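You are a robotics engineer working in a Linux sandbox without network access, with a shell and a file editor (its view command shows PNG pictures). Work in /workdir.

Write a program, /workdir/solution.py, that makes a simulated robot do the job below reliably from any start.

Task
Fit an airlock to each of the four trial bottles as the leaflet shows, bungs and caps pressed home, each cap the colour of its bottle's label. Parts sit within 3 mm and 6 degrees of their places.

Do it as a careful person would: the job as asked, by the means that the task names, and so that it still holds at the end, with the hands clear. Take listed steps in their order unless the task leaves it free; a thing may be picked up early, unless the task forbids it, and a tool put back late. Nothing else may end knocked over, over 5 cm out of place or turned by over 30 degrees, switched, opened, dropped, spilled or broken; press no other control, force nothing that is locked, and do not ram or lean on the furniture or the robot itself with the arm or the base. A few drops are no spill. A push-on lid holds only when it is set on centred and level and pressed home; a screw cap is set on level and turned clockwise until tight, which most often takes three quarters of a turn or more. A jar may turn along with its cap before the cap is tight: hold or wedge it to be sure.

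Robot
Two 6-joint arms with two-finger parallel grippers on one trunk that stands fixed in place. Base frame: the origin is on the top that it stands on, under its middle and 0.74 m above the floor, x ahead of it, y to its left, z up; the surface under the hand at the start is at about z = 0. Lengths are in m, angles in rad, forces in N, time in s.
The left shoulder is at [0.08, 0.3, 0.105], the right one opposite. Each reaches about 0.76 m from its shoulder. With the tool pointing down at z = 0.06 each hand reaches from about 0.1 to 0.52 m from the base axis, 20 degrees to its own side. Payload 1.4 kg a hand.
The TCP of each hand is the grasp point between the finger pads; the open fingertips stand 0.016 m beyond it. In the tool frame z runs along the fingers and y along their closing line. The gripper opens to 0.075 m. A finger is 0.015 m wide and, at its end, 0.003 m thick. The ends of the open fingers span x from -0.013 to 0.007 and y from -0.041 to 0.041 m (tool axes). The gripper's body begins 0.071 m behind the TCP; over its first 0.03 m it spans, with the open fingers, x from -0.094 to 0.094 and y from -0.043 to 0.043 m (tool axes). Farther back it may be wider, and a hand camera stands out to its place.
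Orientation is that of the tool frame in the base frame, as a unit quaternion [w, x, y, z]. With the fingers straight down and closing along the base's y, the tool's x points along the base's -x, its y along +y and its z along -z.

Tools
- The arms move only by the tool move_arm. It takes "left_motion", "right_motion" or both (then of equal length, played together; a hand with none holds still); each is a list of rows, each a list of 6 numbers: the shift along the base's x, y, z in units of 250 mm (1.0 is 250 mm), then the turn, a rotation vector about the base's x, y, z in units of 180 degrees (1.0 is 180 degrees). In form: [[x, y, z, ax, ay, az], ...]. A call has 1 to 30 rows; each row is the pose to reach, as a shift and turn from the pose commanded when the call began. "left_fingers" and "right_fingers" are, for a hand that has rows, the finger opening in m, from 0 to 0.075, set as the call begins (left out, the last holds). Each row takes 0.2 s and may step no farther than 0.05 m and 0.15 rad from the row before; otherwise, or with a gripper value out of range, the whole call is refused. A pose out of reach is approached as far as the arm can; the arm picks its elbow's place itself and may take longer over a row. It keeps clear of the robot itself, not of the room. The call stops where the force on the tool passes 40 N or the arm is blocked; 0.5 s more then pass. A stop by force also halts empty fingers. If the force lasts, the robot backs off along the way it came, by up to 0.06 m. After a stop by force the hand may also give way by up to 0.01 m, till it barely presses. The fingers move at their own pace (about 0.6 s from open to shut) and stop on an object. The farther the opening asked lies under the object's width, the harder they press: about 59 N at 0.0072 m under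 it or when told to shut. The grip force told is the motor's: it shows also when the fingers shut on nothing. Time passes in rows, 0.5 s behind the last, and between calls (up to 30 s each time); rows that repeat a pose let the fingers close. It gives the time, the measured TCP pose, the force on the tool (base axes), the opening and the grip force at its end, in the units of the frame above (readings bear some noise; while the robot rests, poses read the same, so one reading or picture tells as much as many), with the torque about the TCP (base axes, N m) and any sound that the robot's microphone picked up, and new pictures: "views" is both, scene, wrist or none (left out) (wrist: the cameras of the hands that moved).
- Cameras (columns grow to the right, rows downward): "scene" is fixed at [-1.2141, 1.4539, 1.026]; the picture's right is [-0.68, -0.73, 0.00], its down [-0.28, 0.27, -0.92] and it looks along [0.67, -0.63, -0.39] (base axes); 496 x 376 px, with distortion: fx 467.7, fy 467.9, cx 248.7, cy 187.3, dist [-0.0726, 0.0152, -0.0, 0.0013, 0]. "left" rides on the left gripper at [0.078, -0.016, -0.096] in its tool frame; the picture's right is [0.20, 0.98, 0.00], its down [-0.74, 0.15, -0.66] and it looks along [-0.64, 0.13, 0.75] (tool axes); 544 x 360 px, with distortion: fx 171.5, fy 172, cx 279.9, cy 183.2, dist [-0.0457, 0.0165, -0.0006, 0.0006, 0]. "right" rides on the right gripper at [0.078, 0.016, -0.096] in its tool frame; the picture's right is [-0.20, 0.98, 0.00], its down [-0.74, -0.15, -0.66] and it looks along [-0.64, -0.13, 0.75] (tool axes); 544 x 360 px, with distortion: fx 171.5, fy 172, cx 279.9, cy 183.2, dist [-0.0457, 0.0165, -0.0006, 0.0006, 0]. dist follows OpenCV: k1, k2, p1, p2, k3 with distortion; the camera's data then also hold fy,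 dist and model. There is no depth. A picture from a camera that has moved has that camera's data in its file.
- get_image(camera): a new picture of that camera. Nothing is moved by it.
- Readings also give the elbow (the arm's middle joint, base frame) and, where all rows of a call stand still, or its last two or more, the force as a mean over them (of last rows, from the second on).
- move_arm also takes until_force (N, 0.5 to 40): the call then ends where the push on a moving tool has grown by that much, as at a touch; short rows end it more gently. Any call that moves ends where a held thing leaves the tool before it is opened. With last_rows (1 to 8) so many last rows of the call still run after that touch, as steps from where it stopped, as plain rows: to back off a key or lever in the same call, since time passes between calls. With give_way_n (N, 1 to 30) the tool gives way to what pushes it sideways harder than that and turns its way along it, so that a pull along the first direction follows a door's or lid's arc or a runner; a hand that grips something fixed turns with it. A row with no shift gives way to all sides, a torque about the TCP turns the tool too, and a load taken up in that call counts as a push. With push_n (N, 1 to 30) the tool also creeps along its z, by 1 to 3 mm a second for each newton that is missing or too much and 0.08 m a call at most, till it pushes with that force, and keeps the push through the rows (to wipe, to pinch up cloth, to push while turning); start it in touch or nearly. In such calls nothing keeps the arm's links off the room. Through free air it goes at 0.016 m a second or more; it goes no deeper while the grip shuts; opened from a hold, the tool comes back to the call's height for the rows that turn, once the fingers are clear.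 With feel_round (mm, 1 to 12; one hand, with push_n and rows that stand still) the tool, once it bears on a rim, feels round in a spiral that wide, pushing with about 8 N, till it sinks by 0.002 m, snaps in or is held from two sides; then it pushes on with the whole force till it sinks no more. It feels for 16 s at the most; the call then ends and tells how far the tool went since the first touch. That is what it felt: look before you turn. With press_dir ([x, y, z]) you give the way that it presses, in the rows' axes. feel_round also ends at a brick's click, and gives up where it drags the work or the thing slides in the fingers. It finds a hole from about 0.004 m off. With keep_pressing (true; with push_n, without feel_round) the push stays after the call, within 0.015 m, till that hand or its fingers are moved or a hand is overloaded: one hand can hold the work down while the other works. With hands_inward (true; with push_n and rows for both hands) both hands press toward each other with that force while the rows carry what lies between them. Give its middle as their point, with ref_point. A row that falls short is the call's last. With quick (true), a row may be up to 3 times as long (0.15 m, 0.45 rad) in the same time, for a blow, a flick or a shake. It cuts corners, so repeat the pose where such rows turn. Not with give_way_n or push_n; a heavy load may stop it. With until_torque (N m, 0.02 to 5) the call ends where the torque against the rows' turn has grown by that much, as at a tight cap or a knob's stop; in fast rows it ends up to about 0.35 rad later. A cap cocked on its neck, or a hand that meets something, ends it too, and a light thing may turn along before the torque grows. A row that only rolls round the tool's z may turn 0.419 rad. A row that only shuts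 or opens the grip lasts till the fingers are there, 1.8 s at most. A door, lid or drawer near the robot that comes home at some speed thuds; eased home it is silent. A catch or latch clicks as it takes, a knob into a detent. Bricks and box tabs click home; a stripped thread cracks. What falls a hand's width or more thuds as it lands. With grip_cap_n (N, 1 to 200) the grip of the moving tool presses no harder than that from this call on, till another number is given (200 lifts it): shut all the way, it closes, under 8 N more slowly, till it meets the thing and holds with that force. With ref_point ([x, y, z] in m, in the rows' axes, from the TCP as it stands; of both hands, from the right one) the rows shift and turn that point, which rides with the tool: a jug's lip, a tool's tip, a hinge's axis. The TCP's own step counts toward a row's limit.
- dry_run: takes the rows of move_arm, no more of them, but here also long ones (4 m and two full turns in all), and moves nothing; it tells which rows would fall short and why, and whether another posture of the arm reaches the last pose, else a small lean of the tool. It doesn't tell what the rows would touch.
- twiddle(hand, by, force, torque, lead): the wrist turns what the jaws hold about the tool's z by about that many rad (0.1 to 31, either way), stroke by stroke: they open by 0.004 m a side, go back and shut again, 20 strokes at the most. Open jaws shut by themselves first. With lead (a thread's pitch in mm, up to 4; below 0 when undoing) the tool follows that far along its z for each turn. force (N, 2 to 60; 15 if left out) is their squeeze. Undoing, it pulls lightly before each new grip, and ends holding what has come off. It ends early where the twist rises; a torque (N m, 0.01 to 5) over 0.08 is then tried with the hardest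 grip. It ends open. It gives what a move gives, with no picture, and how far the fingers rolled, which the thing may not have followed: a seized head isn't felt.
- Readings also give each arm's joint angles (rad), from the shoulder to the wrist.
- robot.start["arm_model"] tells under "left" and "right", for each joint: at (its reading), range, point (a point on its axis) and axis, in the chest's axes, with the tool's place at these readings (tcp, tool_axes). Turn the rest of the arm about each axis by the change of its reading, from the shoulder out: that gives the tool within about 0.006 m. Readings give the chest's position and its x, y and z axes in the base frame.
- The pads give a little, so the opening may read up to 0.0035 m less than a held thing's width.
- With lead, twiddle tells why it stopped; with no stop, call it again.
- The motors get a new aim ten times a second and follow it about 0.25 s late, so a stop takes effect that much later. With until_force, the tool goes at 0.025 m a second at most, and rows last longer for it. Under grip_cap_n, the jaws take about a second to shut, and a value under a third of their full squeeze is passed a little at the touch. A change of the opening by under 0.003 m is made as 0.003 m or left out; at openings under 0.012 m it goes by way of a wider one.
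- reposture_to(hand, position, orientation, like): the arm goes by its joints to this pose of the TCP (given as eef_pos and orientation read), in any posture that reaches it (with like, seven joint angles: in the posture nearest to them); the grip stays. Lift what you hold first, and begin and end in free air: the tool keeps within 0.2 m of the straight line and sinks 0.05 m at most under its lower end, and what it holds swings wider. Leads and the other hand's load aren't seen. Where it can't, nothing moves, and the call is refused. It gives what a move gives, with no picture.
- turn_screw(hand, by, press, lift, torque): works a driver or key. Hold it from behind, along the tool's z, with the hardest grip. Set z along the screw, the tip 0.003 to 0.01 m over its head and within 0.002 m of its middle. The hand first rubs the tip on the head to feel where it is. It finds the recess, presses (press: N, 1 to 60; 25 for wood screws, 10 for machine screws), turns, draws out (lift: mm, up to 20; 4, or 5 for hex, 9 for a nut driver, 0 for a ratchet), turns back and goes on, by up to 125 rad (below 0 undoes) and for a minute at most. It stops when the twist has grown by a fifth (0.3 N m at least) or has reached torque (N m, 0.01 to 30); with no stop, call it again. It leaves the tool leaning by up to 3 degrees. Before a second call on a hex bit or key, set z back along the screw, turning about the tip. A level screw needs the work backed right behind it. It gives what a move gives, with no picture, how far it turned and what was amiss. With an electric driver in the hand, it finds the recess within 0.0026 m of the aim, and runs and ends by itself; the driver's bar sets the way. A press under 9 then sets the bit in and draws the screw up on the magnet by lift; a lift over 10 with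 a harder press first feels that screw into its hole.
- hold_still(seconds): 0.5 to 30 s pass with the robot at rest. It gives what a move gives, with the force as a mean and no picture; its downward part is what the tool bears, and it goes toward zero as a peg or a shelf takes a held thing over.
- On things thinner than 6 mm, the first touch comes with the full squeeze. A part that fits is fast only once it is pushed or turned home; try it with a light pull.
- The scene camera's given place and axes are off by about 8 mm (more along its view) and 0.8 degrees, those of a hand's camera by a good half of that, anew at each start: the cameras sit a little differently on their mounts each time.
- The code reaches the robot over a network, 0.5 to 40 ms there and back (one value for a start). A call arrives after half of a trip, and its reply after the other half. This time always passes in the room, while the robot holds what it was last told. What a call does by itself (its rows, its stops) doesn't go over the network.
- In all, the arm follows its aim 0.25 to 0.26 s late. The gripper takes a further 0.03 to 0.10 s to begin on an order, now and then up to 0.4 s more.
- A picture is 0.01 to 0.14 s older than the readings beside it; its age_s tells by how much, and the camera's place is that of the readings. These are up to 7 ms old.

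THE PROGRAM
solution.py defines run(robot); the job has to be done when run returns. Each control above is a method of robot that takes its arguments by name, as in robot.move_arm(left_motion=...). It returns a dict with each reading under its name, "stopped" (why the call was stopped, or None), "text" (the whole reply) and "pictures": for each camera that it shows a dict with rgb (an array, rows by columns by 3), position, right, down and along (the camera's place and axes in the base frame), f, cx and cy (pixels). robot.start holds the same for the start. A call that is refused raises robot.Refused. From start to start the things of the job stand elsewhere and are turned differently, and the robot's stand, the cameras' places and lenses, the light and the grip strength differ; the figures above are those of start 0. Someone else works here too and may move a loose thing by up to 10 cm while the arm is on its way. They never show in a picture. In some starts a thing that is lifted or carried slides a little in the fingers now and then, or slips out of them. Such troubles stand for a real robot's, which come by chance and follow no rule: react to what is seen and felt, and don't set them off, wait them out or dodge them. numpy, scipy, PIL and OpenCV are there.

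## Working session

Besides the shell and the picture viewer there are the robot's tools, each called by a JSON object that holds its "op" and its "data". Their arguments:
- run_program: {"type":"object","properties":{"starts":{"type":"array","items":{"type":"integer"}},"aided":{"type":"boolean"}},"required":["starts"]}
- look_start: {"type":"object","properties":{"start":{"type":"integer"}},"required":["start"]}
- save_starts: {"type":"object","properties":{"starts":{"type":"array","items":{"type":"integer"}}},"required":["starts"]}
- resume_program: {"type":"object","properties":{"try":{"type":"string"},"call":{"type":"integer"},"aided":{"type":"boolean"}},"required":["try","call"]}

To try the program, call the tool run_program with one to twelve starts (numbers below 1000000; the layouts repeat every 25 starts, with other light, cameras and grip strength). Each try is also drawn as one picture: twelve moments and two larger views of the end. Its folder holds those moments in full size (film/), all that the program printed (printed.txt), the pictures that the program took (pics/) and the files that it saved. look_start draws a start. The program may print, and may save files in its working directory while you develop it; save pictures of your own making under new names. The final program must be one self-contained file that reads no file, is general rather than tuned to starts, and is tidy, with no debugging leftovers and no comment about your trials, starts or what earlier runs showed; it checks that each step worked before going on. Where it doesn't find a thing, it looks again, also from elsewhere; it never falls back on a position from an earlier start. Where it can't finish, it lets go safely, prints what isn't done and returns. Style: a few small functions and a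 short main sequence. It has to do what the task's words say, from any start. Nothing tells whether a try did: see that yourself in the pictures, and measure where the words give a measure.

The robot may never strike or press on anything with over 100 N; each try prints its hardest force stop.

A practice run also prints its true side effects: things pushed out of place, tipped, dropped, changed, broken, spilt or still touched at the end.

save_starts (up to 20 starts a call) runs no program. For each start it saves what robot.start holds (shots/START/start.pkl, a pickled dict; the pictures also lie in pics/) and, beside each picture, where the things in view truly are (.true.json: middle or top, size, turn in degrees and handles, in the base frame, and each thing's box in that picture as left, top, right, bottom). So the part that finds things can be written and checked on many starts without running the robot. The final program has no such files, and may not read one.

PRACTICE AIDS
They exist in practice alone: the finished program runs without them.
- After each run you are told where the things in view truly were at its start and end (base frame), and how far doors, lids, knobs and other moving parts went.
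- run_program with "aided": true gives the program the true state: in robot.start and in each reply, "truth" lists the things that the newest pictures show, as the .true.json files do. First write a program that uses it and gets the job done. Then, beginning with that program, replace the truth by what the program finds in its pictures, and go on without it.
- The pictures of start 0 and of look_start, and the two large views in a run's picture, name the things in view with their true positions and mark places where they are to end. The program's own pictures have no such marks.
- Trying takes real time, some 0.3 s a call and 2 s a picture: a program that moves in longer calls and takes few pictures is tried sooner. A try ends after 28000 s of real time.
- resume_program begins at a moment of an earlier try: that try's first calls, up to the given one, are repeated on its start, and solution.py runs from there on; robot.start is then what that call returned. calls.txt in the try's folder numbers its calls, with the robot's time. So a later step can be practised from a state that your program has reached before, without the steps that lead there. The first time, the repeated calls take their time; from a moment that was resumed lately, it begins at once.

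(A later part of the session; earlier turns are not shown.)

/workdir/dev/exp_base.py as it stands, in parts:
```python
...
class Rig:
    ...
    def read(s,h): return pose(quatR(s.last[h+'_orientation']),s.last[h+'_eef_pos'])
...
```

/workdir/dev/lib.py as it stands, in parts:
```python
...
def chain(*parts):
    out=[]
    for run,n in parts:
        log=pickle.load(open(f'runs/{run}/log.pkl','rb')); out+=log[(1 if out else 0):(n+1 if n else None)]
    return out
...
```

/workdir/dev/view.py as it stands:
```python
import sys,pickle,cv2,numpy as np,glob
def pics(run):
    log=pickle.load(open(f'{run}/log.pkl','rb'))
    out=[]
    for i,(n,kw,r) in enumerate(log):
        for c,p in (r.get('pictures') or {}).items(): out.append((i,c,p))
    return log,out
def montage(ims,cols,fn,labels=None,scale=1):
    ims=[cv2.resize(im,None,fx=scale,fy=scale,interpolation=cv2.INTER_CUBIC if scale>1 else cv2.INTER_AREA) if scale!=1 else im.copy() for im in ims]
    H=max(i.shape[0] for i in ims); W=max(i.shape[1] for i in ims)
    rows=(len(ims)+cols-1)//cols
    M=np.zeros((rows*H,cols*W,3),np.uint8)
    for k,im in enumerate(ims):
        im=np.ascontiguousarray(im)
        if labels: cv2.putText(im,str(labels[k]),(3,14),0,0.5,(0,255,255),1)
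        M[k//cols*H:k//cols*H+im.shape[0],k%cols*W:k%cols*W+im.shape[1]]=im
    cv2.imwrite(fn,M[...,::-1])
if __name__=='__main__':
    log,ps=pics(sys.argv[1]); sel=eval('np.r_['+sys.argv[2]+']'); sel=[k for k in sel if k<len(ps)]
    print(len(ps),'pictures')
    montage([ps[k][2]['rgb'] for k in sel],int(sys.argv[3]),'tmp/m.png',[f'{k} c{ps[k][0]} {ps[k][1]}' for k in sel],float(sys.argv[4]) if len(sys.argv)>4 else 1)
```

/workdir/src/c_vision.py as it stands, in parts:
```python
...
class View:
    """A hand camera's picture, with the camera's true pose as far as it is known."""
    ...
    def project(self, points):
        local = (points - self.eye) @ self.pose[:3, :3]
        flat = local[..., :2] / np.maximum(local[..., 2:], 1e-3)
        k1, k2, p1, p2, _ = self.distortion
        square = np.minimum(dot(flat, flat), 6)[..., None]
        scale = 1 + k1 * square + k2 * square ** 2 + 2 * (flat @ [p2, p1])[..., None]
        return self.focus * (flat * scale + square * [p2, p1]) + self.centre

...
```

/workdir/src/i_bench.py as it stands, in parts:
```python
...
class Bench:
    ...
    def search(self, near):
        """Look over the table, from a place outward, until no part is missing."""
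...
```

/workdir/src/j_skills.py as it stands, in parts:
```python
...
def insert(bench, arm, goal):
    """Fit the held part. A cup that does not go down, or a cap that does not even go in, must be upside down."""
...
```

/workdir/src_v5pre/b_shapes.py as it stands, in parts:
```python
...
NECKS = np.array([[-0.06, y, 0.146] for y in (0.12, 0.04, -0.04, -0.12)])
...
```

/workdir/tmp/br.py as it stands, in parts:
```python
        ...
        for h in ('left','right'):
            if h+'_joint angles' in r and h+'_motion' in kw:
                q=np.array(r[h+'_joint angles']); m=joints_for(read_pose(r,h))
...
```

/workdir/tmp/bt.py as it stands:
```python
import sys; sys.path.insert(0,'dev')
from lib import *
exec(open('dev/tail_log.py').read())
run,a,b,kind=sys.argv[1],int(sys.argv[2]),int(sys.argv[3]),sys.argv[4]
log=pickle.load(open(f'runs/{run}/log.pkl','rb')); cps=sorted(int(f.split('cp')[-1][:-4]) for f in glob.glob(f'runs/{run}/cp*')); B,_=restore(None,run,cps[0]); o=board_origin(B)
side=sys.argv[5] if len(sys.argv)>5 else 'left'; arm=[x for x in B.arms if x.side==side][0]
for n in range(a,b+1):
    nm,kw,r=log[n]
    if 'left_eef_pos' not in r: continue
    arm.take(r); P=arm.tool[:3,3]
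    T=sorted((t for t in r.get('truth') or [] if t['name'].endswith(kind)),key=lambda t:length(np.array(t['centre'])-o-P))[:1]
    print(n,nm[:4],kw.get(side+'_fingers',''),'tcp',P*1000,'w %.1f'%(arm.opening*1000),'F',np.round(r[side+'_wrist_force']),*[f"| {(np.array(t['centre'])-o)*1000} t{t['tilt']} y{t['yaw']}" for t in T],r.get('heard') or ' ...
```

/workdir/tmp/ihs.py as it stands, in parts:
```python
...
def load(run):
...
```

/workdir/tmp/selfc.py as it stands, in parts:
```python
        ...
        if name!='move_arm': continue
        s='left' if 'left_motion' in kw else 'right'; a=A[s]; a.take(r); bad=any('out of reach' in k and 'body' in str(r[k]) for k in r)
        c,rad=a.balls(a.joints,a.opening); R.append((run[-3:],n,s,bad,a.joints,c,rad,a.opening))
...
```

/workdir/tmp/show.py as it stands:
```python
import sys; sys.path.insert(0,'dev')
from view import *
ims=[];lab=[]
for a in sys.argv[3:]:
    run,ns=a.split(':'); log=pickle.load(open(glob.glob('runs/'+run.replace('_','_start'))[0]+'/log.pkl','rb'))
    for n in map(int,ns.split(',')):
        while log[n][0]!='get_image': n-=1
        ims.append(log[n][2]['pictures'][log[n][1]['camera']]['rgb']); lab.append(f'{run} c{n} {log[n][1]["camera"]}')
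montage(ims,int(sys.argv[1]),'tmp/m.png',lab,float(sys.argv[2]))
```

```bash
cd /workdir && export PYTHONPATH=dev:$PYTHONPATH && cat > tmp/tx.py <<'E'
import sys; sys.path.insert(0,'dev')
from lib import *
run=sys.argv[1]; log=pickle.load(open(f'runs/{run}/log.pkl','rb'))
for n in map(int,sys.argv[2].split(',')):
    nm,kw,r=log[n]; s='left' if 'left_motion' in kw else 'right'; M=np.array(kw[s+'_motion'])
    print(n,len(M),'rows last',M[-1]*np.repeat([250,180],3),'q',np.array(r[s+'_joint angles']),'stopped',r['stopped'],[(k,v) for k,v in r.items() if 'reach' in k])
E
python3 tmp/tx.py 032_start109 173,174,175,176,177,178,179; python3 tmp/tx.py 032_start100 225,226,227,228,229,230,231; python3 - <<'E'
import pickle
log=pickle.load(open('/workdir/runs/032_start109/log.pkl','rb')); print(log[176][2]['text'][:1500])
E
```

```text
173 2 rows last [-0.11 -0.06 -1.81 -0.14  0.02 -0.07] q [ 0.97 -0.97  0.    2.75  0.04  2.36  0.28] stopped None []
174 9 rows last [-18.93  18.94 -68.16  13.39  10.25  -1.98] q [ 0.98 -0.98  0.    2.76  0.07  2.35  0.3 ] stopped None []
175 6 rows last [-13.1   14.67 -30.48   6.58   5.29  -0.87] q [ 0.96 -0.98  0.    2.76  0.07  2.33  0.29] stopped None []
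176 6 rows last [-15.24  17.73 -27.31   6.52   5.39  -0.77] q [ 0.96 -0.98  0.    2.76  0.07  2.33  0.29] stopped None [('left hand out of reach, approached as far as the arm can', "row 1 (row 1: the arm would meet the robot's body; short by 0.004 m and 0.017 rad)")]
177 4 rows last [ 2.93  1.36  3.66 -0.9  -1.18  1.34] q [ 0.96 -0.98  0.    2.76  0.07  2.33  0.29] stopped None []
178 2 rows last [0. 0. 0. 0. 0. 0.] q [ 0.97 -0.96  0.    2.79  0.12  2.32  0.31] stopped None []
179 5 rows last [ 0.49 -0.21 38.57  0.   -0.    0.  ] q [ 0.96 -0.95  0.    2.67  0.37  2.27  0.3 ] stopped None []
225 9 rows last [-23.08  26.06 -63.36  13.03   9.68  -2.31] q [ 1.02 -0.63  0.    2.7  -0.21  2.4   0.22] stopped None []
226 6 rows last [-14.58  17.93 -27.7    6.41   5.03  -0.95] q [ 1.01 -0.63  0.    2.71 -0.2   2.4   0.22] stopped None []
227 6 rows last [-16.33  20.76 -24.34   6.35   5.14  -0.79] q [ 1.02 -0.62  0.    2.71 -0.17  2.4   0.23] stopped None [('left hand out of reach, approached as far as the arm can', "row 4 (row 4: the arm would meet the robot's body; short by 0.007 m and 0.035 rad)")]
228 4 rows last [ -5.14  -6.25 -18.46   0.92   1.5   -2.47] q [ 1.04 -0.6   0.    2.73 -0.23  2.44  0.21] stopped None []
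229 2 rows last [0. 0. 0. 0. 0. 0.] q [ 1.04 -0.6   0.    2.74 -0.26  2.46  0.23] stopped None []
230 5 rows last [ 0.21  0.15 17.11 -0.    0.   -0.  ] q [ 1.03 -0.6   0.    2.73 -0.23  2.46  0.25] stopped None [('left hand out of reach, approached as far as the arm can', "row 1 (row 1: the arm would meet the robot's body; short by 0.015 m and 0.0 rad)")]
231 5 rows last [ 0.31  0.22 24.97 -0.    0.   -0.  ] q [ 1.03 -0.6   0.    2.73 -0.22  2.46  0.25] stopped None [('left hand out of reach, approached as far as the arm can', "row 1 (row 1: the arm would meet the robot's body; short by 0.003 m and 0.0 rad)")]
time: 326.0
left_eef_pos: [0.2808, 0.165, 0.1634]
left_orientation: [0.626, 0.036, 0.773, -0.09]
left_wrist_force: [-0.7, -0.1, 13.4]
left_torque: [-0.01, -0.05, 0.01]
left_gripper_width: 0.0319
left_gripper_force: 22.0
left_joint angles: [0.965, -0.983, 0.0, 2.761, 0.07, 2.327, 0.29]
left_elbow: [-0.0541, 0.464, 0.2521]
left hand out of reach, approached as far as the arm can: row 1 (row 1: the arm would meet the robot's body; short by 0.004 m and 0.017 rad)
right_eef_pos: [0.3288, 0.0846, 0.2195]
right_orientation: [0.049, -0.244, 0.859, 0.447]
right_wrist_force: [-0.7, -1.9, -0.8]
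right_torque: [0.0, 0.01, -0.03]
right_gripper_width: 0.075
right_gripper_force: 0.0
right_joint angles: [0.686, 0.463, 0.0, 1.138, 0.951, 0.798, 0.377]
right_elbow: [0.167, -0.2132, 0.3411]
left joints allow a turn about the tool's z of: [0.0, -1.396]
chest position: [-0.0, 0.0002, 0.105]
chest axes: [[1.0, 0.0, 0.0001], [0.0, 1.0, 0.0001], [-0.0001, -0.0001, 1.0]]
```

```bash
cd /workdir && cat src/h_grasps.py
```

```text
# ---------------------------------------------------------------------------- choosing grasps

YAWS = np.radians(np.arange(-180, 180, 10))
PITCHES = np.radians([*range(-140, -60, 10), *range(-60, 60, 5), *range(60, 141, 10)])
LIFT, ROOM = 0.04, 0.006
FINGERTIP = np.array([[0.007, 0, 0.013], [-0.006, 0, 0.013]])


def grasps(kind):
    """Tool poses in the part's frame, by grip, hold and yaw about its axis, and how good each hold is."""
    pitch, depth = (a.ravel() for a in np.meshgrid(PITCHES, [0.003, 0.007, 0.01]))
    pinch = np.c_[np.full_like(depth, -0.001), 0 * depth, depth]
    down = np.c_[np.sin(pitch), 0 * pitch, np.cos(pitch)]
    height = kind.grips[:, :1] + dot(FINGERTIP[:, None] - pinch, down).max(0)
    poses = frame(height[..., None, None] * UP, hand_rotation(YAWS, pitch[:, None])) @ frame(-pinch)[:, None]
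    liking = (1 - (depth / 0.014) ** 3) * (1 - 0.2 * np.abs(np.abs(pitch) - 0.5))
    return poses, liking * 0.85 ** np.arange(len(kind.grips))[:, None]


def comfort(arm, tools, radius, scene, force=0):
    """From 0 to 1: how far the arm is from its limits and from other things, at each pose and above it."""
    joints = arm.model.joints(shifted(tools[..., None, :, :], np.linspace(0, LIFT, 3)[:, None] * UP))
    ease = arm.readiness(joints).min(-1) * ramp(np.abs(tools[..., 2, 1]), 0.8, 0)
    able = ease > 0
    if able.any():
        pressing = arm.bent(joints[able, 0], tools[able, :3, 3], force)
        centres, radii = arm.balls(arm.model.links(joints[able]), 2 * (radius + ROOM))
        gaps = scene.gaps(centres, radii)
        room = ramp((gaps / np.clip(0.5 * radii, 0.002, 0.012)).min((1, 2)), 0.2, 1.2) * (0.7 + 10 * gaps.mean((1, 2)))
        room *= ramp(arm.own_room(joints[able], 2 * (radius + ROOM)).min(1), 0.002, 0.018)
        ease[able] *= room * ramp(joint_slack(pressing), -0.1, 0.08)
    return ease


class Stop:
    """A pose for a part, with the comfort of each arm's grasps there."""

    def __init__(self, bench, part, pose, force=0, without=None):
        self.part, self.pose, (self.grasps, self.liking) = part, pose, grasps(part.kind)
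        scene = Scene(bench.things(part, without))
        self.ease = np.array([[comfort(arm, tools, radius, scene, force)
                               for tools, radius in zip(pose @ self.grasps, part.kind.grips[:, 1])]
                              for arm in bench.arms])


class Move:
    """The best way for either arm to bring a part from one stop to another."""

    def __init__(self, bench, start, end):
        merits = np.sqrt(start.ease.max(-1) * end.ease.max(-1)) * start.liking
        side, grip, hold = np.unravel_index(merits.argmax(), merits.shape)
        self.merit, self.arm, self.part, self.goal = merits.max(), bench.arms[side], start.part, end.pose
        self.grasp = start.grasps[grip, hold, start.ease[side, grip, hold].argmax()]
        self.radius = start.part.kind.grips[grip, 1]


def best_of(moves):
    return max(moves, key=lambda move: move.merit)


def spare_poses(bench, part, away_from=None):
    """Ways to lay the part down, or to stand it up, at a few roomy and level spots near it."""
    spots = np.mgrid[-0.25:0.13:0.015, -0.48:0.46:0.015, 0:1].reshape(3, -1).T
    spots[:, 2], level = ground_height(spots), turn(YAWS[::4, None] * UP)[:, 0]
    spots = spots[np.ptp(ground_height(spots[:, None] + (part.kind.half_length + 0.015) * level), axis=1) == 0]
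    scene, chosen = Scene([thing for thing in bench.things(part) if thing not in (MAT, TABLE)]), []
    merit = 2 * scene.gaps(spots, part.kind.half_length + 0.02) + scene.gaps(spots + 0.09 * UP, 0.06)
    merit -= 0.05 * length(spots - part.place) + (length(spots - away_from.place) < 0.18 if away_from else 0)
    for _ in range(3):
        chosen.append(spots[merit.argmax()])
        merit[length(spots - chosen[-1]) < 0.1] = -1
    if part.kind is BODY:
        axes = level
    elif part.axis[2] < -0.5:
        axes = np.vstack([level, UP, -UP])
    else:
        axes = UP[None] if part.kind is CAP else np.vstack([level, UP])
    return resting(part.kind, frame_along(np.array(chosen)[:, None], axes).reshape(-1, 4, 4))


def detour(bench, part, end=None, away_from=None):
    """The best move to a spare pose, such that the part can go on from there to the end."""
    start, moves = Stop(bench, part, part.pose), []
    for stop in (Stop(bench, part, pose) for pose in spare_poses(bench, part, away_from)):
        moves.append(Move(bench, start, stop))
        moves[-1].merit *= 0.05 + 0.7 * (Move(bench, stop, end).merit if end else 0)
    return best_of(moves)


def clearing(bench, part):
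    """Moves that take a neighbour away from the part, rated by how much easier that makes it to get at."""
    for neighbour in [other for other in bench.loose if 0 < length(other.place - part.place) < 0.15]:
        move = detour(bench, neighbour, away_from=part)
        move.merit *= 0.1 + Stop(bench, part, part.pose, without=neighbour).ease.max()
        yield move


def plan(bench, parts, goal):
    """Move one of the parts to the goal; failing that, to where it is easier to take, or clear its neighbour."""
    end = Stop(bench, parts[0], goal, parts[0].kind.push)
    move = best_of(Move(bench, Stop(bench, part, part.pose), end) for part in parts)
    if move.merit < 0.35:
        move = best_of([move] + [detour(bench, part, end) for part in parts])
    if move.merit < 0.02:
        move = best_of([move, *clearing(bench, move.part)])
    if not move.merit:
        raise Trouble("neither hand can get at the part")
    return move
```

```bash
cd /workdir && export PYTHONPATH=dev:$PYTHONPATH && python3 tmp/bt.py 032_start112 152 163 bung; for r in runs/032*; do echo -n "${r: -3} "; grep -v "view " $r/trace.txt | awk '/plan/{p=$5; pit=$0; sub(/.*pitch /,"",pit); sub(/ .*/,"",pit)} /grab/{w=$5;g=$7} /slide/&&p=="bung"&&w!=""{printf "p%s w%s/%s %s; ",pit,w,g,$4; w=""}'; echo; done; python3 tmp/show.py 2 1.5 032_112:151,152,164,165
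```

```text
153 move  tcp [-58.7 118.4 170. ] w 30.9 F [0. 0. 1.] | [-60. 119. 164.] t1 y70.0  
154 move  tcp [-59.7 118.5 170.2] w 30.9 F [ 1. -0.  1.] | [-61. 120. 165.] t1 y70.0  
155 move  tcp [-59.7 118.6 171.2] w 30.9 F [ 1. -0.  0.] | [-60. 120. 165.] t1 y70.0  
156 move  tcp [-59.5 118.6 171.3] w 30.9 F [ 1. -0.  0.] | [-60. 120. 166.] t1 y70.0  
157 move  tcp [-60.1 118.9 170.6] w 30.9 F [ 0. -1.  1.] | [-61. 120. 165.] t1 y70.0  
158 move  tcp [-59.2 118.8 171.7] w 30.9 F [0. 0. 0.] | [-60. 120. 166.] t1 y70.0  
159 move  tcp [-60.2 118.1 162. ] w 30.9 F [2. 2. 6.] | [-60. 119. 157.] t3 y70.0  
160 move  tcp [-60.2 118.6 161.4] w 30.9 F [2. 5. 9.] | [-60. 120. 157.] t4 y71.0  
161 move  tcp [-58.5 119.9 162.1] w 30.9 F [-1.  0. -0.] | [-60. 121. 157.] t1 y69.0  
162 move  tcp [-59.4 119.7 182.5] w 30.9 F [ 0. -1. -1.] | [-61. 120. 177.] t1 y70.0  
163 move  tcp [-59.3 119.8 177.6] w 30.9 F [ 0. -0.  0.] | [-60. 121. 172.] t2 y70.0  
100 p35 w29.1/17 True; p30 w29.4/16 True; p30 w28.5/16 True; p80 w29.1/17 False; 
106 p30 w28.6/16 True; p30 w29.3/16 True; p70 w29.3/16 True; p80 w29.1/16 True; 
107 p30 w28.5/16 True; p30 w28.2/16 True; p30 w28.8/16 True; p-30 w29.8/17 True; 
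108 p30 w29.8/16 True; p30 w29.6/16 True; p30 w29.3/16 True; p30 w29.6/16 True; 
109 p30 w28.6/19 True; p30 w28.4/18 True; p30 w28.4/18 True; p80 w29.3/18 True; 
110 p45 w28.5/16 True; p35 w28.1/16 True; p70 w28.9/16 True; p90 w29.3/16 True; 
112 p40 w28.3/16 True; p30 w28.3/16 True; p30 w29.1/16 True; p-30 w27.8/17 False; p40 w29.1/16 True; 
114 p30 w27.8/17 True; p30 w29.0/16 True; p30 w28.3/17 True; p-50 w29.3/17 True; 
115 p30 w29.2/16 True; p30 w28.6/19 True; p30 w29.2/18 True; p45 w29.2/18 True; 
121 p40 w28.6/16 True; p30 w27.7/16 True; p30 w27.7/16 True; p80 w28.4/16 True; 
122 p30 w28.9/16 True; p30 w28.1/16 True; p30 w28.9/16 True; p35 w28.5/16 True; 
123 p30 w28.1/16 True; p35 w28.1/18 True; p30 w28.5/18 True; p55 w28.9/17 True; 
```

View /workdir/tmp/m.png

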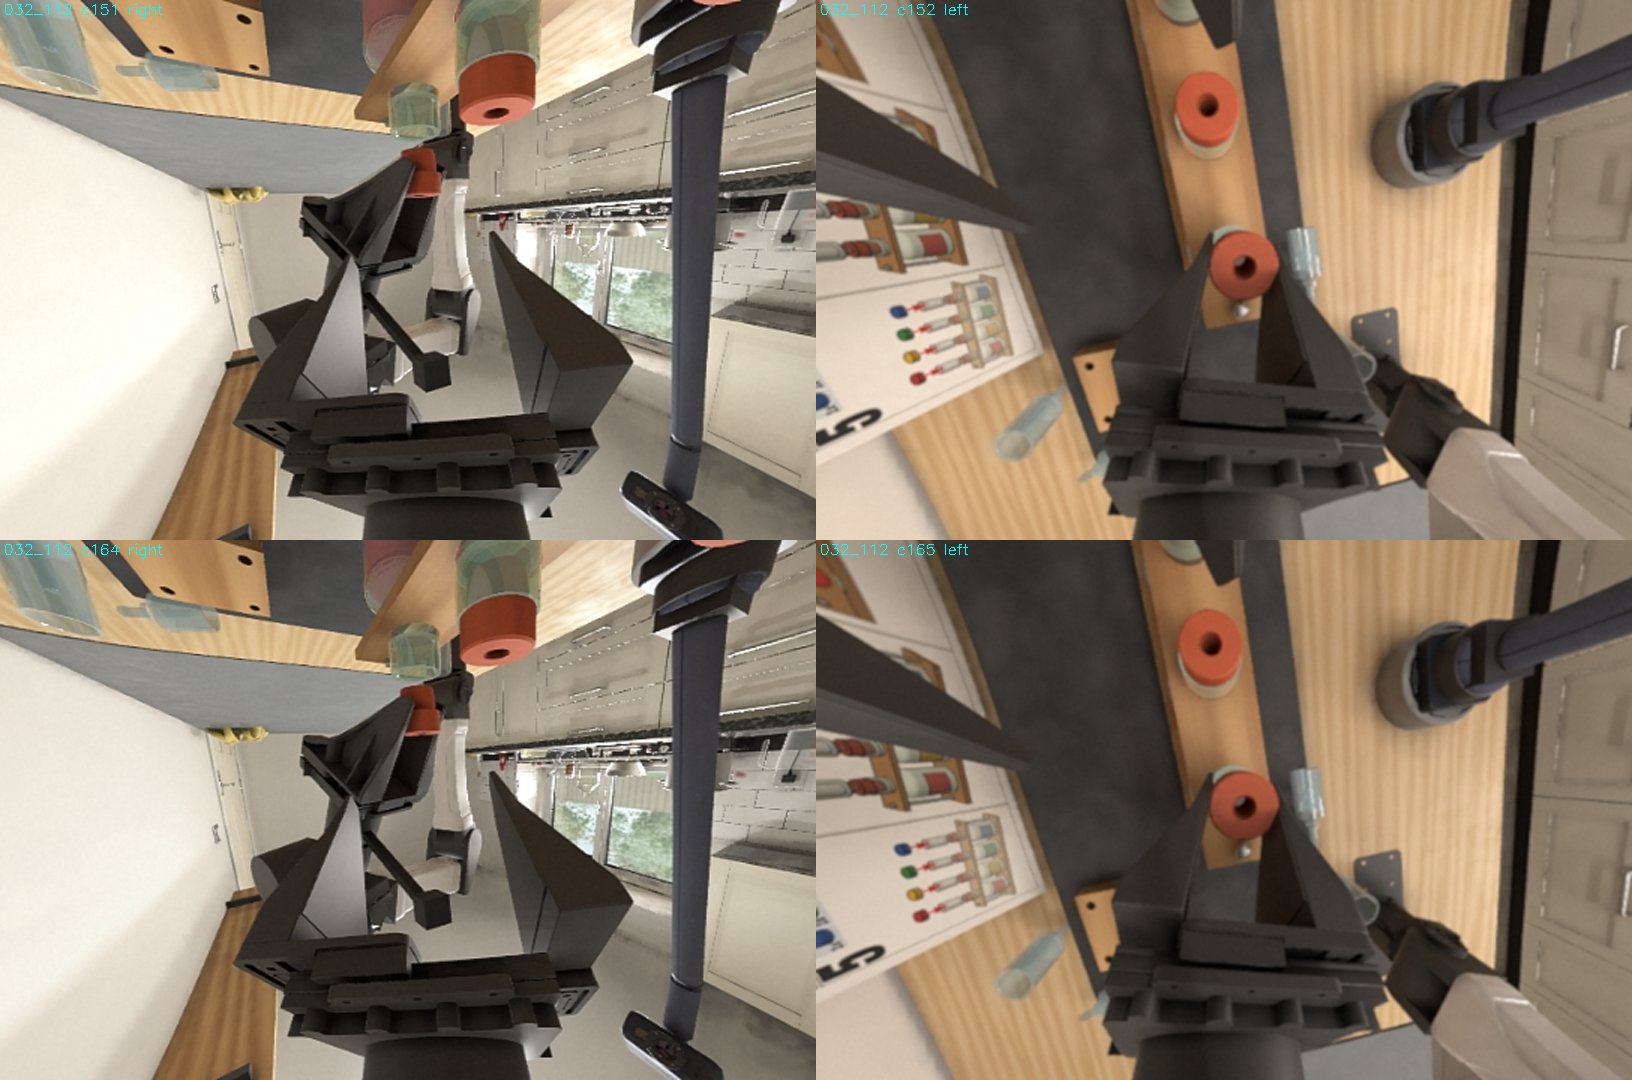

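```bash
cd /workdir && export PYTHONPATH=dev:$PYTHONPATH; grep -v "view " runs/032_start112/trace.txt | sed -n '/^c4[7-9][0-9] \|^c50[0-9] /p' | cut -c1-170 | head -14; python3 - <<'E'
import sys; sys.path.insert(0,'dev')
from lib import *
exec(open('dev/tail_log.py').read())
log=pickle.load(open('runs/032_start112/log.pkl','rb'))
for n,(nm,kw,r) in enumerate(log):
    if r.get('heard') and 'snap' not in r['heard']: print(112,n,r['heard'])
last=None
for n,(nm,kw,r) in enumerate(log):
    B=[t for t in r.get('truth') or [] if t['name'].endswith('body') and t['centre'][2]<.1 and t['centre'][0]<.2]
    s=str([(t['centre'],t['tilt']) for t in B])
    if B and s!=last and n>100: print(n,s); last=s
log=pickle.load(open('runs/032_start106/log.pkl','rb'))
for n,(nm,kw,r) in enumerate(log):
    if r.get('stopped'): print(106,n,r['stopped'])
E
```

```text
c475 t876   hand 2 1.34/1.34 [ 0.5  0.3 -0.4 -0.3] err [-0.1  1.   0.1] tilt 0.7/1 true [-60.  40. 218.]
c483 t889   slide True [ 1.2 -0.  11.6]/1 [ 1.  -0.   0.8]/1
c485 t894   press True  10:179/11 0:182/-1
c490 t900   confirm 0.45
c490 t900 FIT body True
c490 t900 plan left body [-148.6  168.1   26. ] tilt 90 pitch 70 merit 0.63 goal
c500 t926 TROUBLE the body is not where it was seen
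c504 t931   missing 2 ['body']
c507 t940   missing 3 ['body']
112 332 thud
112 333 thud, thud
101 [([0.137, 0.211, 0.046], 0), ([0.154, 0.118, 0.026], 90)]
332 [([0.137, 0.211, 0.046], 0), ([-0.07, 0.117, 0.017], 90)]
333 [([0.137, 0.211, 0.046], 0), ([-0.319, 0.486, -0.723], 90)]
334 [([0.137, 0.211, 0.046], 0), ([-0.319, 0.487, -0.723], 90)]
335 [([0.137, 0.211, 0.046], 0), ([-0.201, 0.634, -0.723], 90)]
398 [([0.136, 0.21, 0.046], 1), ([-0.201, 0.634, -0.723], 90)]
399 [([0.136, 0.211, 0.084], 1), ([-0.201, 0.634, -0.723], 90)]
400 [([-0.201, 0.634, -0.723], 90)]
106 167 stopped in row 1 (left hand): the force on the tool passed its limit at 59 N (the readings are from after the stop); the commanded pose is now the measured one
```

```bash
cd /workdir && cat > tmp/sc.py <<'E'
import sys,glob,re,numpy as np
np.set_printoptions(precision=2,suppress=True,linewidth=170)
H={};C={}
for r in sorted(x for p in sys.argv[1].split(',') for x in glob.glob(f'runs/{p}*')):
    k=None
    for l in open(r+'/trace.txt'):
        w=l.split()
        if len(w)>4 and w[2]=='plan': k=w[4] if w[4] in('bung','body','cup') else 'cap'
        m=re.search(r'err \[(.*?)\] tilt ([\d.]+)/(\d+)',l)
        if not m or w[2] not in('hand','close'): continue
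        e=np.linalg.norm([float(x) for x in m[1].split()]); dt=abs(float(m[2])-float(m[3])); dt=min(dt,abs(180-float(m[2])-float(m[3]))) if k in('cup','cap') else dt
        s=max(map(float,w[4].split('/'))); (H if w[2]=='hand' else C).setdefault(k,[]).append((s,e,dt,r[5:8]+r[-3:]+w[0]))
for nm,D in(('hand',H),('close',C)):
    for k,v in D.items():
        bad=[x for x in v if x[1]>(4 if nm=='hand' else 6) or x[2]>10]; S=np.array([x[0] for x in v if x not in bad])
        print(nm,k,len(S),np.percentile(S,[0,1,3,10,50,90]),'bad:',*[f'{x[3]}:{x[0]}/e{x[1]:.0f}t{x[2]:.0f}' for x in bad if '032109' not in x[3]][:14])
E
python3 tmp/sc.py 029,032
```

```text
hand bung 99 [0.65 0.68 0.8  0.86 1.05 1.36] bad: 029107c91:0.67/e6t6 032100c178:0.52/e2t73 032100c183:0.47/e7t94 032100c197:0.46/e6t83 032112c326:0.76/e3t86
hand body 98 [0.7  0.75 0.78 0.86 1.04 1.38] bad: 029107c257:1.0/e6t3 029107c332:0.92/e15t2
hand cup 92 [0.65 0.77 0.83 0.91 1.21 1.47] bad: 029106c412:0.84/e10t1 029106c417:0.48/e10t2 029106c428:0.64/e8t4 032122c313:0.72/e5t7
hand cap 113 [0.54 0.89 0.95 1.07 1.4  1.68] bad: 032107c600:1.53/e51t2
close bung 111 [0.52 0.53 0.59 0.67 0.77 0.82] bad: 029107c132:0.77/e3t16 029107c135:0.74/e3t16 029111c155:0.79/e2t16 029111c158:0.83/e2t16 032100c157:0.75/e6t2 032100c160:0.6/e6t2 032107c155:0.73/e7t2 032112c312:0.44/e1t90 032112c315:0.64/e1t90
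close body 114 [0.37 0.42 0.46 0.5  0.62 0.7 ] bad: 029107c282:0.51/e7t0 032107c289:0.58/e8t0
close cup 125 [0.33 0.42 0.44 0.53 0.7  0.81] bad: 029101c278:0.64/e6t18 029101c311:0.33/e17t90 029103c278:0.57/e6t0 029107c384:0.49/e8t29
close cap 105 [0.49 0.51 0.53 0.72 0.83 0.85] bad: 029107c492:0.68/e9t0
```

```bash
cd /workdir && export PYTHONPATH=dev:$PYTHONPATH && grep -v "view " runs/032_start106/trace.txt | sed -n '/^c1[56][0-9] \|^c17[0-2] /p' | cut -c1-170 | head -14; python3 tmp/bt.py 032_start106 163 170 bung;  python3 tmp/tx.py 032_start106 165,166,167,168; python3 - <<'E'
import pickle
log=pickle.load(open('/workdir/runs/032_start100/log.pkl','rb'))
for n,(nm,kw,r) in enumerate(log):
    if r.get('stopped'): print(100,n,r['stopped'][:100])
E
grep -v "view \|grab" runs/032_start107/trace.txt | sed -n '/^c5[2-9][0-9] \|^c60[0-9] /p' | cut -c1-150 | tail -16
```

```text
c156 t298   hand 2 1.27/1.30 [-0.2  0.6 -0.5 -1.2] err [-0.3  0.5  0.1] tilt 2.3/1 true [-59. 122. 169.]
c163 t309   slide True [-0.3 -0.2  1.8]/0 [0.3 0.2 0.8]/0
c166 t314   press True snap 10:144/11 15:143/16 0:143/16
c169 t317 FIT bung True
c169 t317 plan left body [-50.  358.   25.8] tilt 90 pitch 60 merit 0.82 goal
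163 move  tcp [-64.8 118.9 161.1] w 31.6 F [-1.  0.  0.] | [-60. 120. 147.] t2 y161.0  
164 move  tcp [-63.8 120.8 158.8] w 31.6 F [ 1. -1. 11.] | [-60. 120. 146.] t1 y162.0  
165 move  tcp [-63.2 122.5 157.7] w 31.6 F [ 0.  0. 16.] | [-60. 120. 146.] t0 y163.0 snap 
166 move  tcp [-63.1 122.9 157.8] w 31.6 F [ 2.  1. 16.] | [-60. 120. 146.] t0 y163.0  
167 move 0.0446 tcp [-69.5 124.3 137.1] w 44.5 F [-1.  0.  0.] | [-60. 120. 146.] t0 y163.0  stopped in row 1 (left hand): the force 
168 move  tcp [-73.6 124.4 141.5] w 44.7 F [-2. -0. -1.] | [-60. 120. 146.] t0 y163.0  
169 move  tcp [-99.2 132.7 153.4] w 44.5 F [-0. -0. -0.] | [-60. 120. 146.] t0 y163.0  
170 move 0.046 tcp [-99.2 132.7 153.5] w 44.5 F [ 1. -1. -0.] | [-60. 120. 146.] t0 y163.0  
165 6 rows last [-20.64  17.95 -31.03   6.09   6.82  -0.56] q [ 0.78 -0.87  0.    2.77  0.01  2.15  0.13] stopped None [('left hand out of reach, approached as far as the arm can', "row 4 (row 4: the arm would meet the robot's body; short by 0.005 m and 0.017 rad)")]
166 3 rows last [-2.54 -4.65  2.86 -1.25  0.12 -0.99] q [ 0.79 -0.87  0.    2.77  0.02  2.16  0.13] stopped None [('left hand out of reach, approached as far as the arm can', "row 2 (row 2: the arm would meet the robot's body; short by 0.005 m and 0.017 rad)")]
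167 2 rows last [0. 0. 0. 0. 0. 0.] q [ 0.8  -0.86  0.    2.8   0.05  2.15  0.15] stopped stopped in row 1 (left hand): the force on the tool passed its limit at 59 N (the readings are from after the stop); the commanded pose is now the measured one []
168 3 rows last [ 0.19 -0.07 14.98 -0.    0.   -0.  ] q [ 0.79 -0.87  0.    2.75  0.14  2.13  0.14] stopped None []
100 241 stopped in row 2 (left hand): the force on the tool passed its limit at 64 N (the readings are from 
c537 t995   hand 2 1.70/1.70 [-0.1  0.1 -0.1  0.3] err [-0.9 -0.8 -0.2] tilt 0.7/1 true [-59. -39. 246.]
c544 t1007   slide True [ 0.5 -0.1  1.1]/3 [ 0.5 -1.   1.1]/3
c547 t1012   press True snap 10:223/10 15:221/17 0:225/-0
c550 t1016 FIT green True
c550 t1016 plan right yellow [  55.9 -357.2   16.5] tilt 0 pitch 45 merit 0.91 goal
c554 t1023   close True 0.85 err [ 1.2  0.1 -0.4] tilt 0.0/0 true [  55. -358.   17.]
c567 t1049   hand 2 1.29/1.29 [-0.6  0.2 -1.6 -1. ] err [-0.9 -0.2 -0. ] tilt 0.1/1 true [-59.  41. 241.]
c575 t1062   slide True [0.5 0.9 1.2]/1 [-0.7  0.1  1.5]/-4
c578 t1069   press True snap 10:223/11 15:221/16 0:225/-3
c581 t1072 FIT yellow True
c581 t1072 plan left red [-145.9 -175.8   16.5] tilt 0 pitch 30 merit 0.96 goal
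c587 t1089   close True 0.53 err [-2.3 -3.7 -0.5] tilt 0.1/0 true [-147. -177.   17.]
c600 t1116   hand 2 1.45/1.53 [ 1.8 -0.1 -1.8  1.2] err [-51.2   1.1   0.8] tilt 2.9/1 true [-10. 122. 244.]
c603 t1122   slide True [-0.5  0.5  1.7]/1 [-0.  -0.1  1.7]/3
c606 t1127   press True snap 10:222/10 15:220/14 0:224/-0
c609 t1130 FIT red True
```

```bash
cd /workdir && export PYTHONPATH=dev:$PYTHONPATH && cat > tmp/cv.py <<'E'
import sys; sys.path.insert(0,'dev')
from lib import *
T=[]
for run in sys.argv[1].split(','):
    run=glob.glob(f'runs/{run[:3]}_start{run[4:]}')[0]; log=pickle.load(open(run+'/log.pkl','rb')); H=[h for h in pickle.load(open(run+'/hands.pkl','rb')) if h['kind']=='cap']
    for h in H[:3]:
        for k,(pose,joints,tc) in enumerate(h['views']):
            pic=log[h['n']-k][2]['pictures'][h['cams'][k]]; v=View(pic,joints,pose,tc); P=(h['tool']@h['new'])[:3,3]
            nk=min(NECKS,key=lambda q:abs(abs(q[1]-P[1])-(0.08 if k==0 else 0)))+[0,0,.06]; u=v.project(nk[None])[0]
            T.append(cv2.resize(cv2.getRectSubPix(pic['rgb'],(90,110),tuple(map(float,u))),None,fx=3,fy=3,interpolation=cv2.INTER_CUBIC))
cv2.imwrite('tmp/m.png',np.vstack([np.hstack(T[i:i+6]) for i in range(0,len(T)-5,6)])[...,::-1]); print([t for t in h['truth'] if 'cup' in t['name']][0])
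E
python3 tmp/cv.py 032_107,032_108,032_122
```

```text
{'name': 'inner cup', 'centre': [0.295, 0.013, 0.197], 'size': [0.022, 0.022, 0.038], 'yaw': 34.0, 'tilt': 0, 'foot_top_z': [0.178, 0.216]}
```

View /workdir/tmp/m.png

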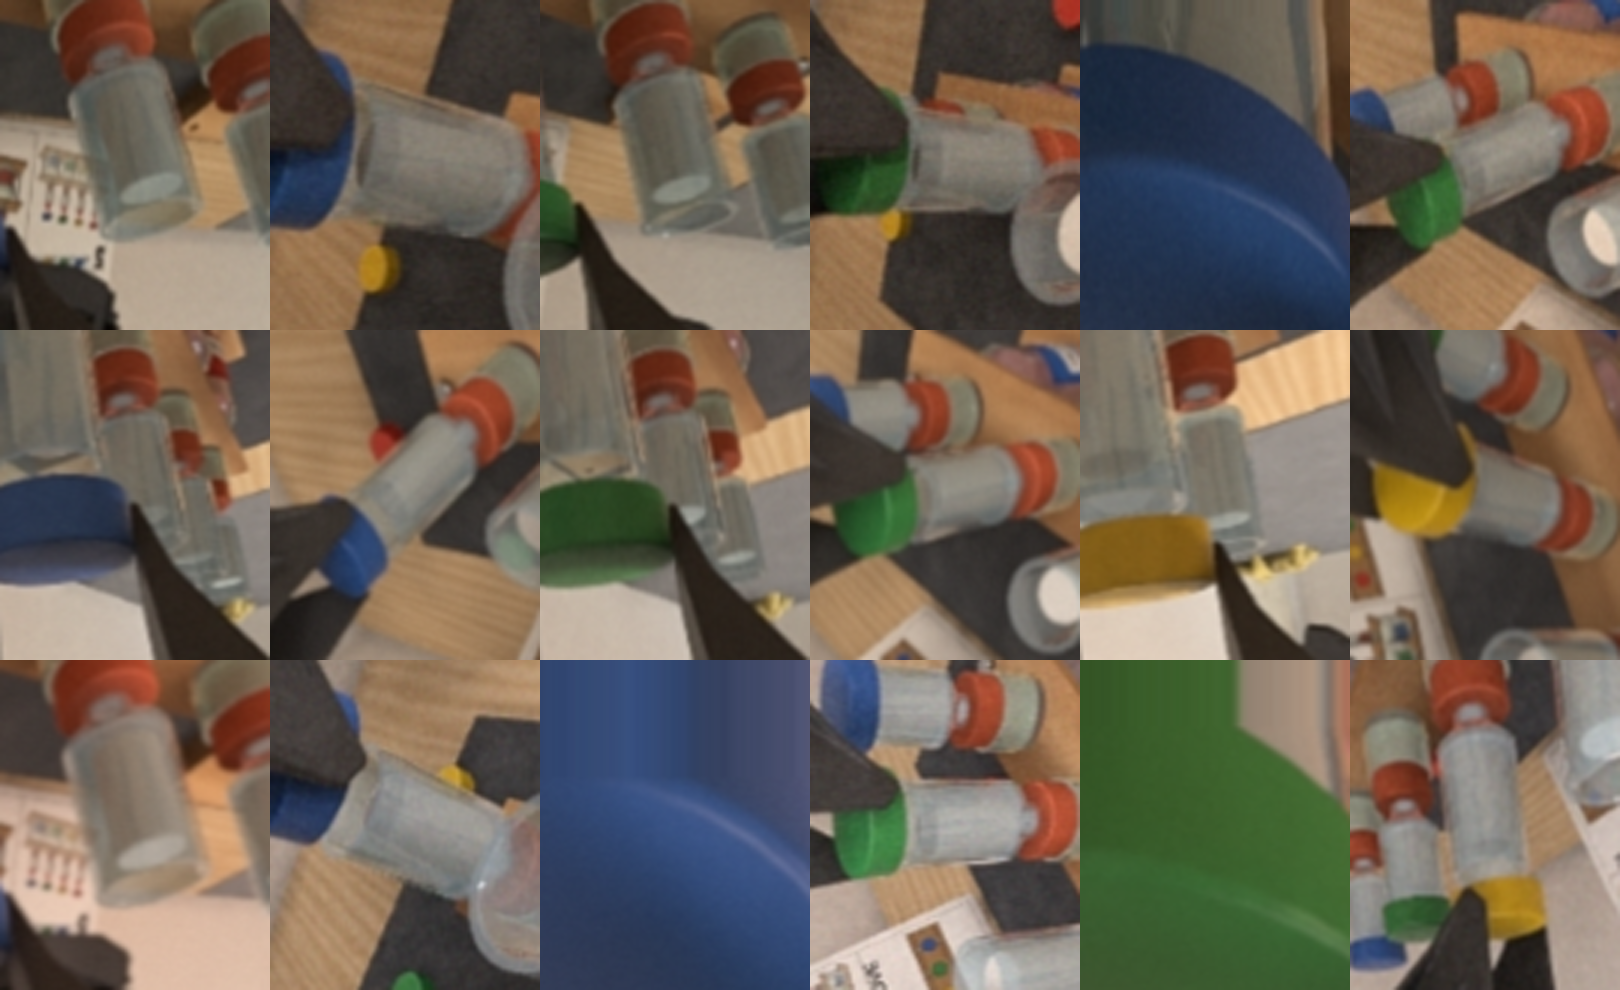

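```bash
cd /workdir && export PYTHONPATH=dev:$PYTHONPATH; grep "FIT cup" runs/032_start107/trace.txt; cat src/f_routes.py | head -60; cat src/a_geometry.py | grep -A3 "^def " | grep -v "^--" | head -90
```

```text
c343 t659 FIT cup True
c374 t717 FIT cup True
c404 t770 FIT cup True
c438 t835 FIT cup True
# ---------------------------------------------------------------------------- routes


def free_lines(arm, starts, ends, scene, margins):
    """Which straight lines in joint space keep their distance; it may be less at their two ends."""
    starts, ends = np.broadcast_arrays(starts, ends)
    span = np.abs(ends - starts) @ [0.45, 0.45, 0.35, 0.25, 0.18, 0.12]
    share = np.linspace(0, 1, int(span.max() / 0.025) + 3)
    along = span[:, None] * share
    needed = np.minimum(margins[0] + 0.08 * along, margins[1] + 0.08 * (span[:, None] - along)).clip(None, 0.018)
    joints = starts[:, None] + share[:, None] * (ends - starts)[:, None]
    slack = joint_slack(joints)
    within = slack >= np.minimum(slack[:, :1], slack[:, -1:]).clip(None, 0.1) - 0.05
    return (within & (arm.clearance(joints, scene) >= needed)).all(1)


def route(arm, goal, scene):
    """Joint angles to pass on the way to the goal, found among random stops in between; none if it is barred."""
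    start = arm.joints
    first, last = arm.clearance(np.array([start, goal]), scene) - 0.002
    if free_lines(arm, start[None], goal, scene, (first, last))[0]:
        return [goal]
    for spread in (0.2, 0.35, 0.6, 0.25, 0.45, 0.8):
        stops = start + RANDOM.uniform(0, 1, (300, 1)) * (goal - start) + RANDOM.normal(0, spread, (300, 6))
        stops = stops.clip(JOINT_LOW + 0.12, JOINT_HIGH - 0.12)
        stops = stops[(arm.clearance(stops, scene) > 0.025) & (joint_slack(stops) > 0.11)]
        stops = stops[np.argsort(length(stops - start) + length(stops - goal))[:60]]
        if not len(stops):
            continue
        early = free_lines(arm, start, stops, scene, (first, 1))
        late = free_lines(arm, stops, goal, scene, (1, last))
        if (early & late).any():
            return [stops[np.argmax(early & late)], goal]
        for stop in stops[early][:8] if late.any() else []:
            joined = free_lines(arm, stop, stops[late][:12], scene, (1, 1))
            if joined.any():
                return [stop, stops[late][np.argmax(joined)], goal]
    return []


def follow(arm, stops):
    if not stops:
        raise Trouble(f"there is no free way for the {arm.side} arm")
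    for joints in stops:
        if np.abs(joints - arm.joints).max() > 0.02:
            arm.swing(joints)
def length(v):
    return np.linalg.norm(v, axis=-1)


def unit(v):
    return v / (length(v)[..., None] + 1e-12)


def dot(a, b):
    return np.sum(a * b, axis=-1)


def turn(vector):
    """Rotation matrices of rotation vectors."""
    vector = np.asarray(vector, float)
    return Rotation.from_rotvec(vector.reshape(-1, 3)).as_matrix().reshape(vector.shape + (3,))
def turn_vector(rotation):
    return Rotation.from_matrix(rotation.reshape(-1, 3, 3)).as_rotvec().reshape(rotation.shape[:-1])


def frame(place, rotation=np.eye(3)):
    """Poses as 4 x 4 matrices. Like all helpers here, it also takes stacks."""
    place = np.asarray(place, float)
    pose = np.zeros(np.broadcast_shapes(place.shape[:-1], rotation.shape[:-2]) + (4, 4))
def frame_along(place, axis):
    """A pose whose z is the given axis."""
    axis = unit(np.asarray(axis, float))
    x = unit(np.cross(np.where(np.abs(axis[..., 1:2]) < 0.8, [0, 1, 0], [1, 0, 0]), axis))
def inverse(pose):
    return np.linalg.inv(pose)


def carry(pose, points):
    return points @ pose[..., :3, :3].swapaxes(-1, -2) + pose[..., None, :3, 3]


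def nudged(pose, step):
    """The pose shifted by step[:3] and turned about its own origin by step[3:], in outer axes."""
    step = np.asarray(step, float)
    return frame(pose[..., :3, 3] + step[..., :3], turn(step[..., 3:]) @ pose[..., :3, :3])
def shifted(pose, by):
    return frame(pose[..., :3, 3] + by, pose[..., :3, :3])


def step_between(a, b):
    """The step that nudges pose a to pose b."""
    rotation = b[..., :3, :3] @ a[..., :3, :3].swapaxes(-1, -2)
    return np.concatenate([b[..., :3, 3] - a[..., :3, 3], turn_vector(rotation)], -1)
def hand_rotation(yaw, pitch):
    """Fingers down, then leant forward by pitch, then swung about the vertical by yaw."""
    yaw, pitch = np.asarray(yaw, float)[..., None], np.asarray(pitch, float)[..., None]
    return turn(yaw * UP) @ turn((np.pi - pitch) * [0, 1, 0])
def link_frames(joints):
    """The frames of the six links and of the tool, seen from the arm's foot."""
    frames, pose = [], np.eye(4)
    for i in range(6):
def tool_at(joints):
    return link_frames(joints)[..., 6, :, :]


def joints_for(tool):
    """The elbow-up joint angles for tool poses seen from the arm's foot; nan beyond its reach."""
    rotation = tool[..., :3, :3]
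    wrist = tool[..., :3, 3] - rotation @ TOOL
def joint_slack(joints):
    """How far the joints are from a limit, or the wrist from passing over the foot; negative out of reach."""
    leans = np.cumsum(joints[..., 1:4], -1)
    outward = LINKS[1, 0] + np.sin(leans) @ LINKS[2:5, 2] + np.cos(leans) @ LINKS[2:5, 0]
```

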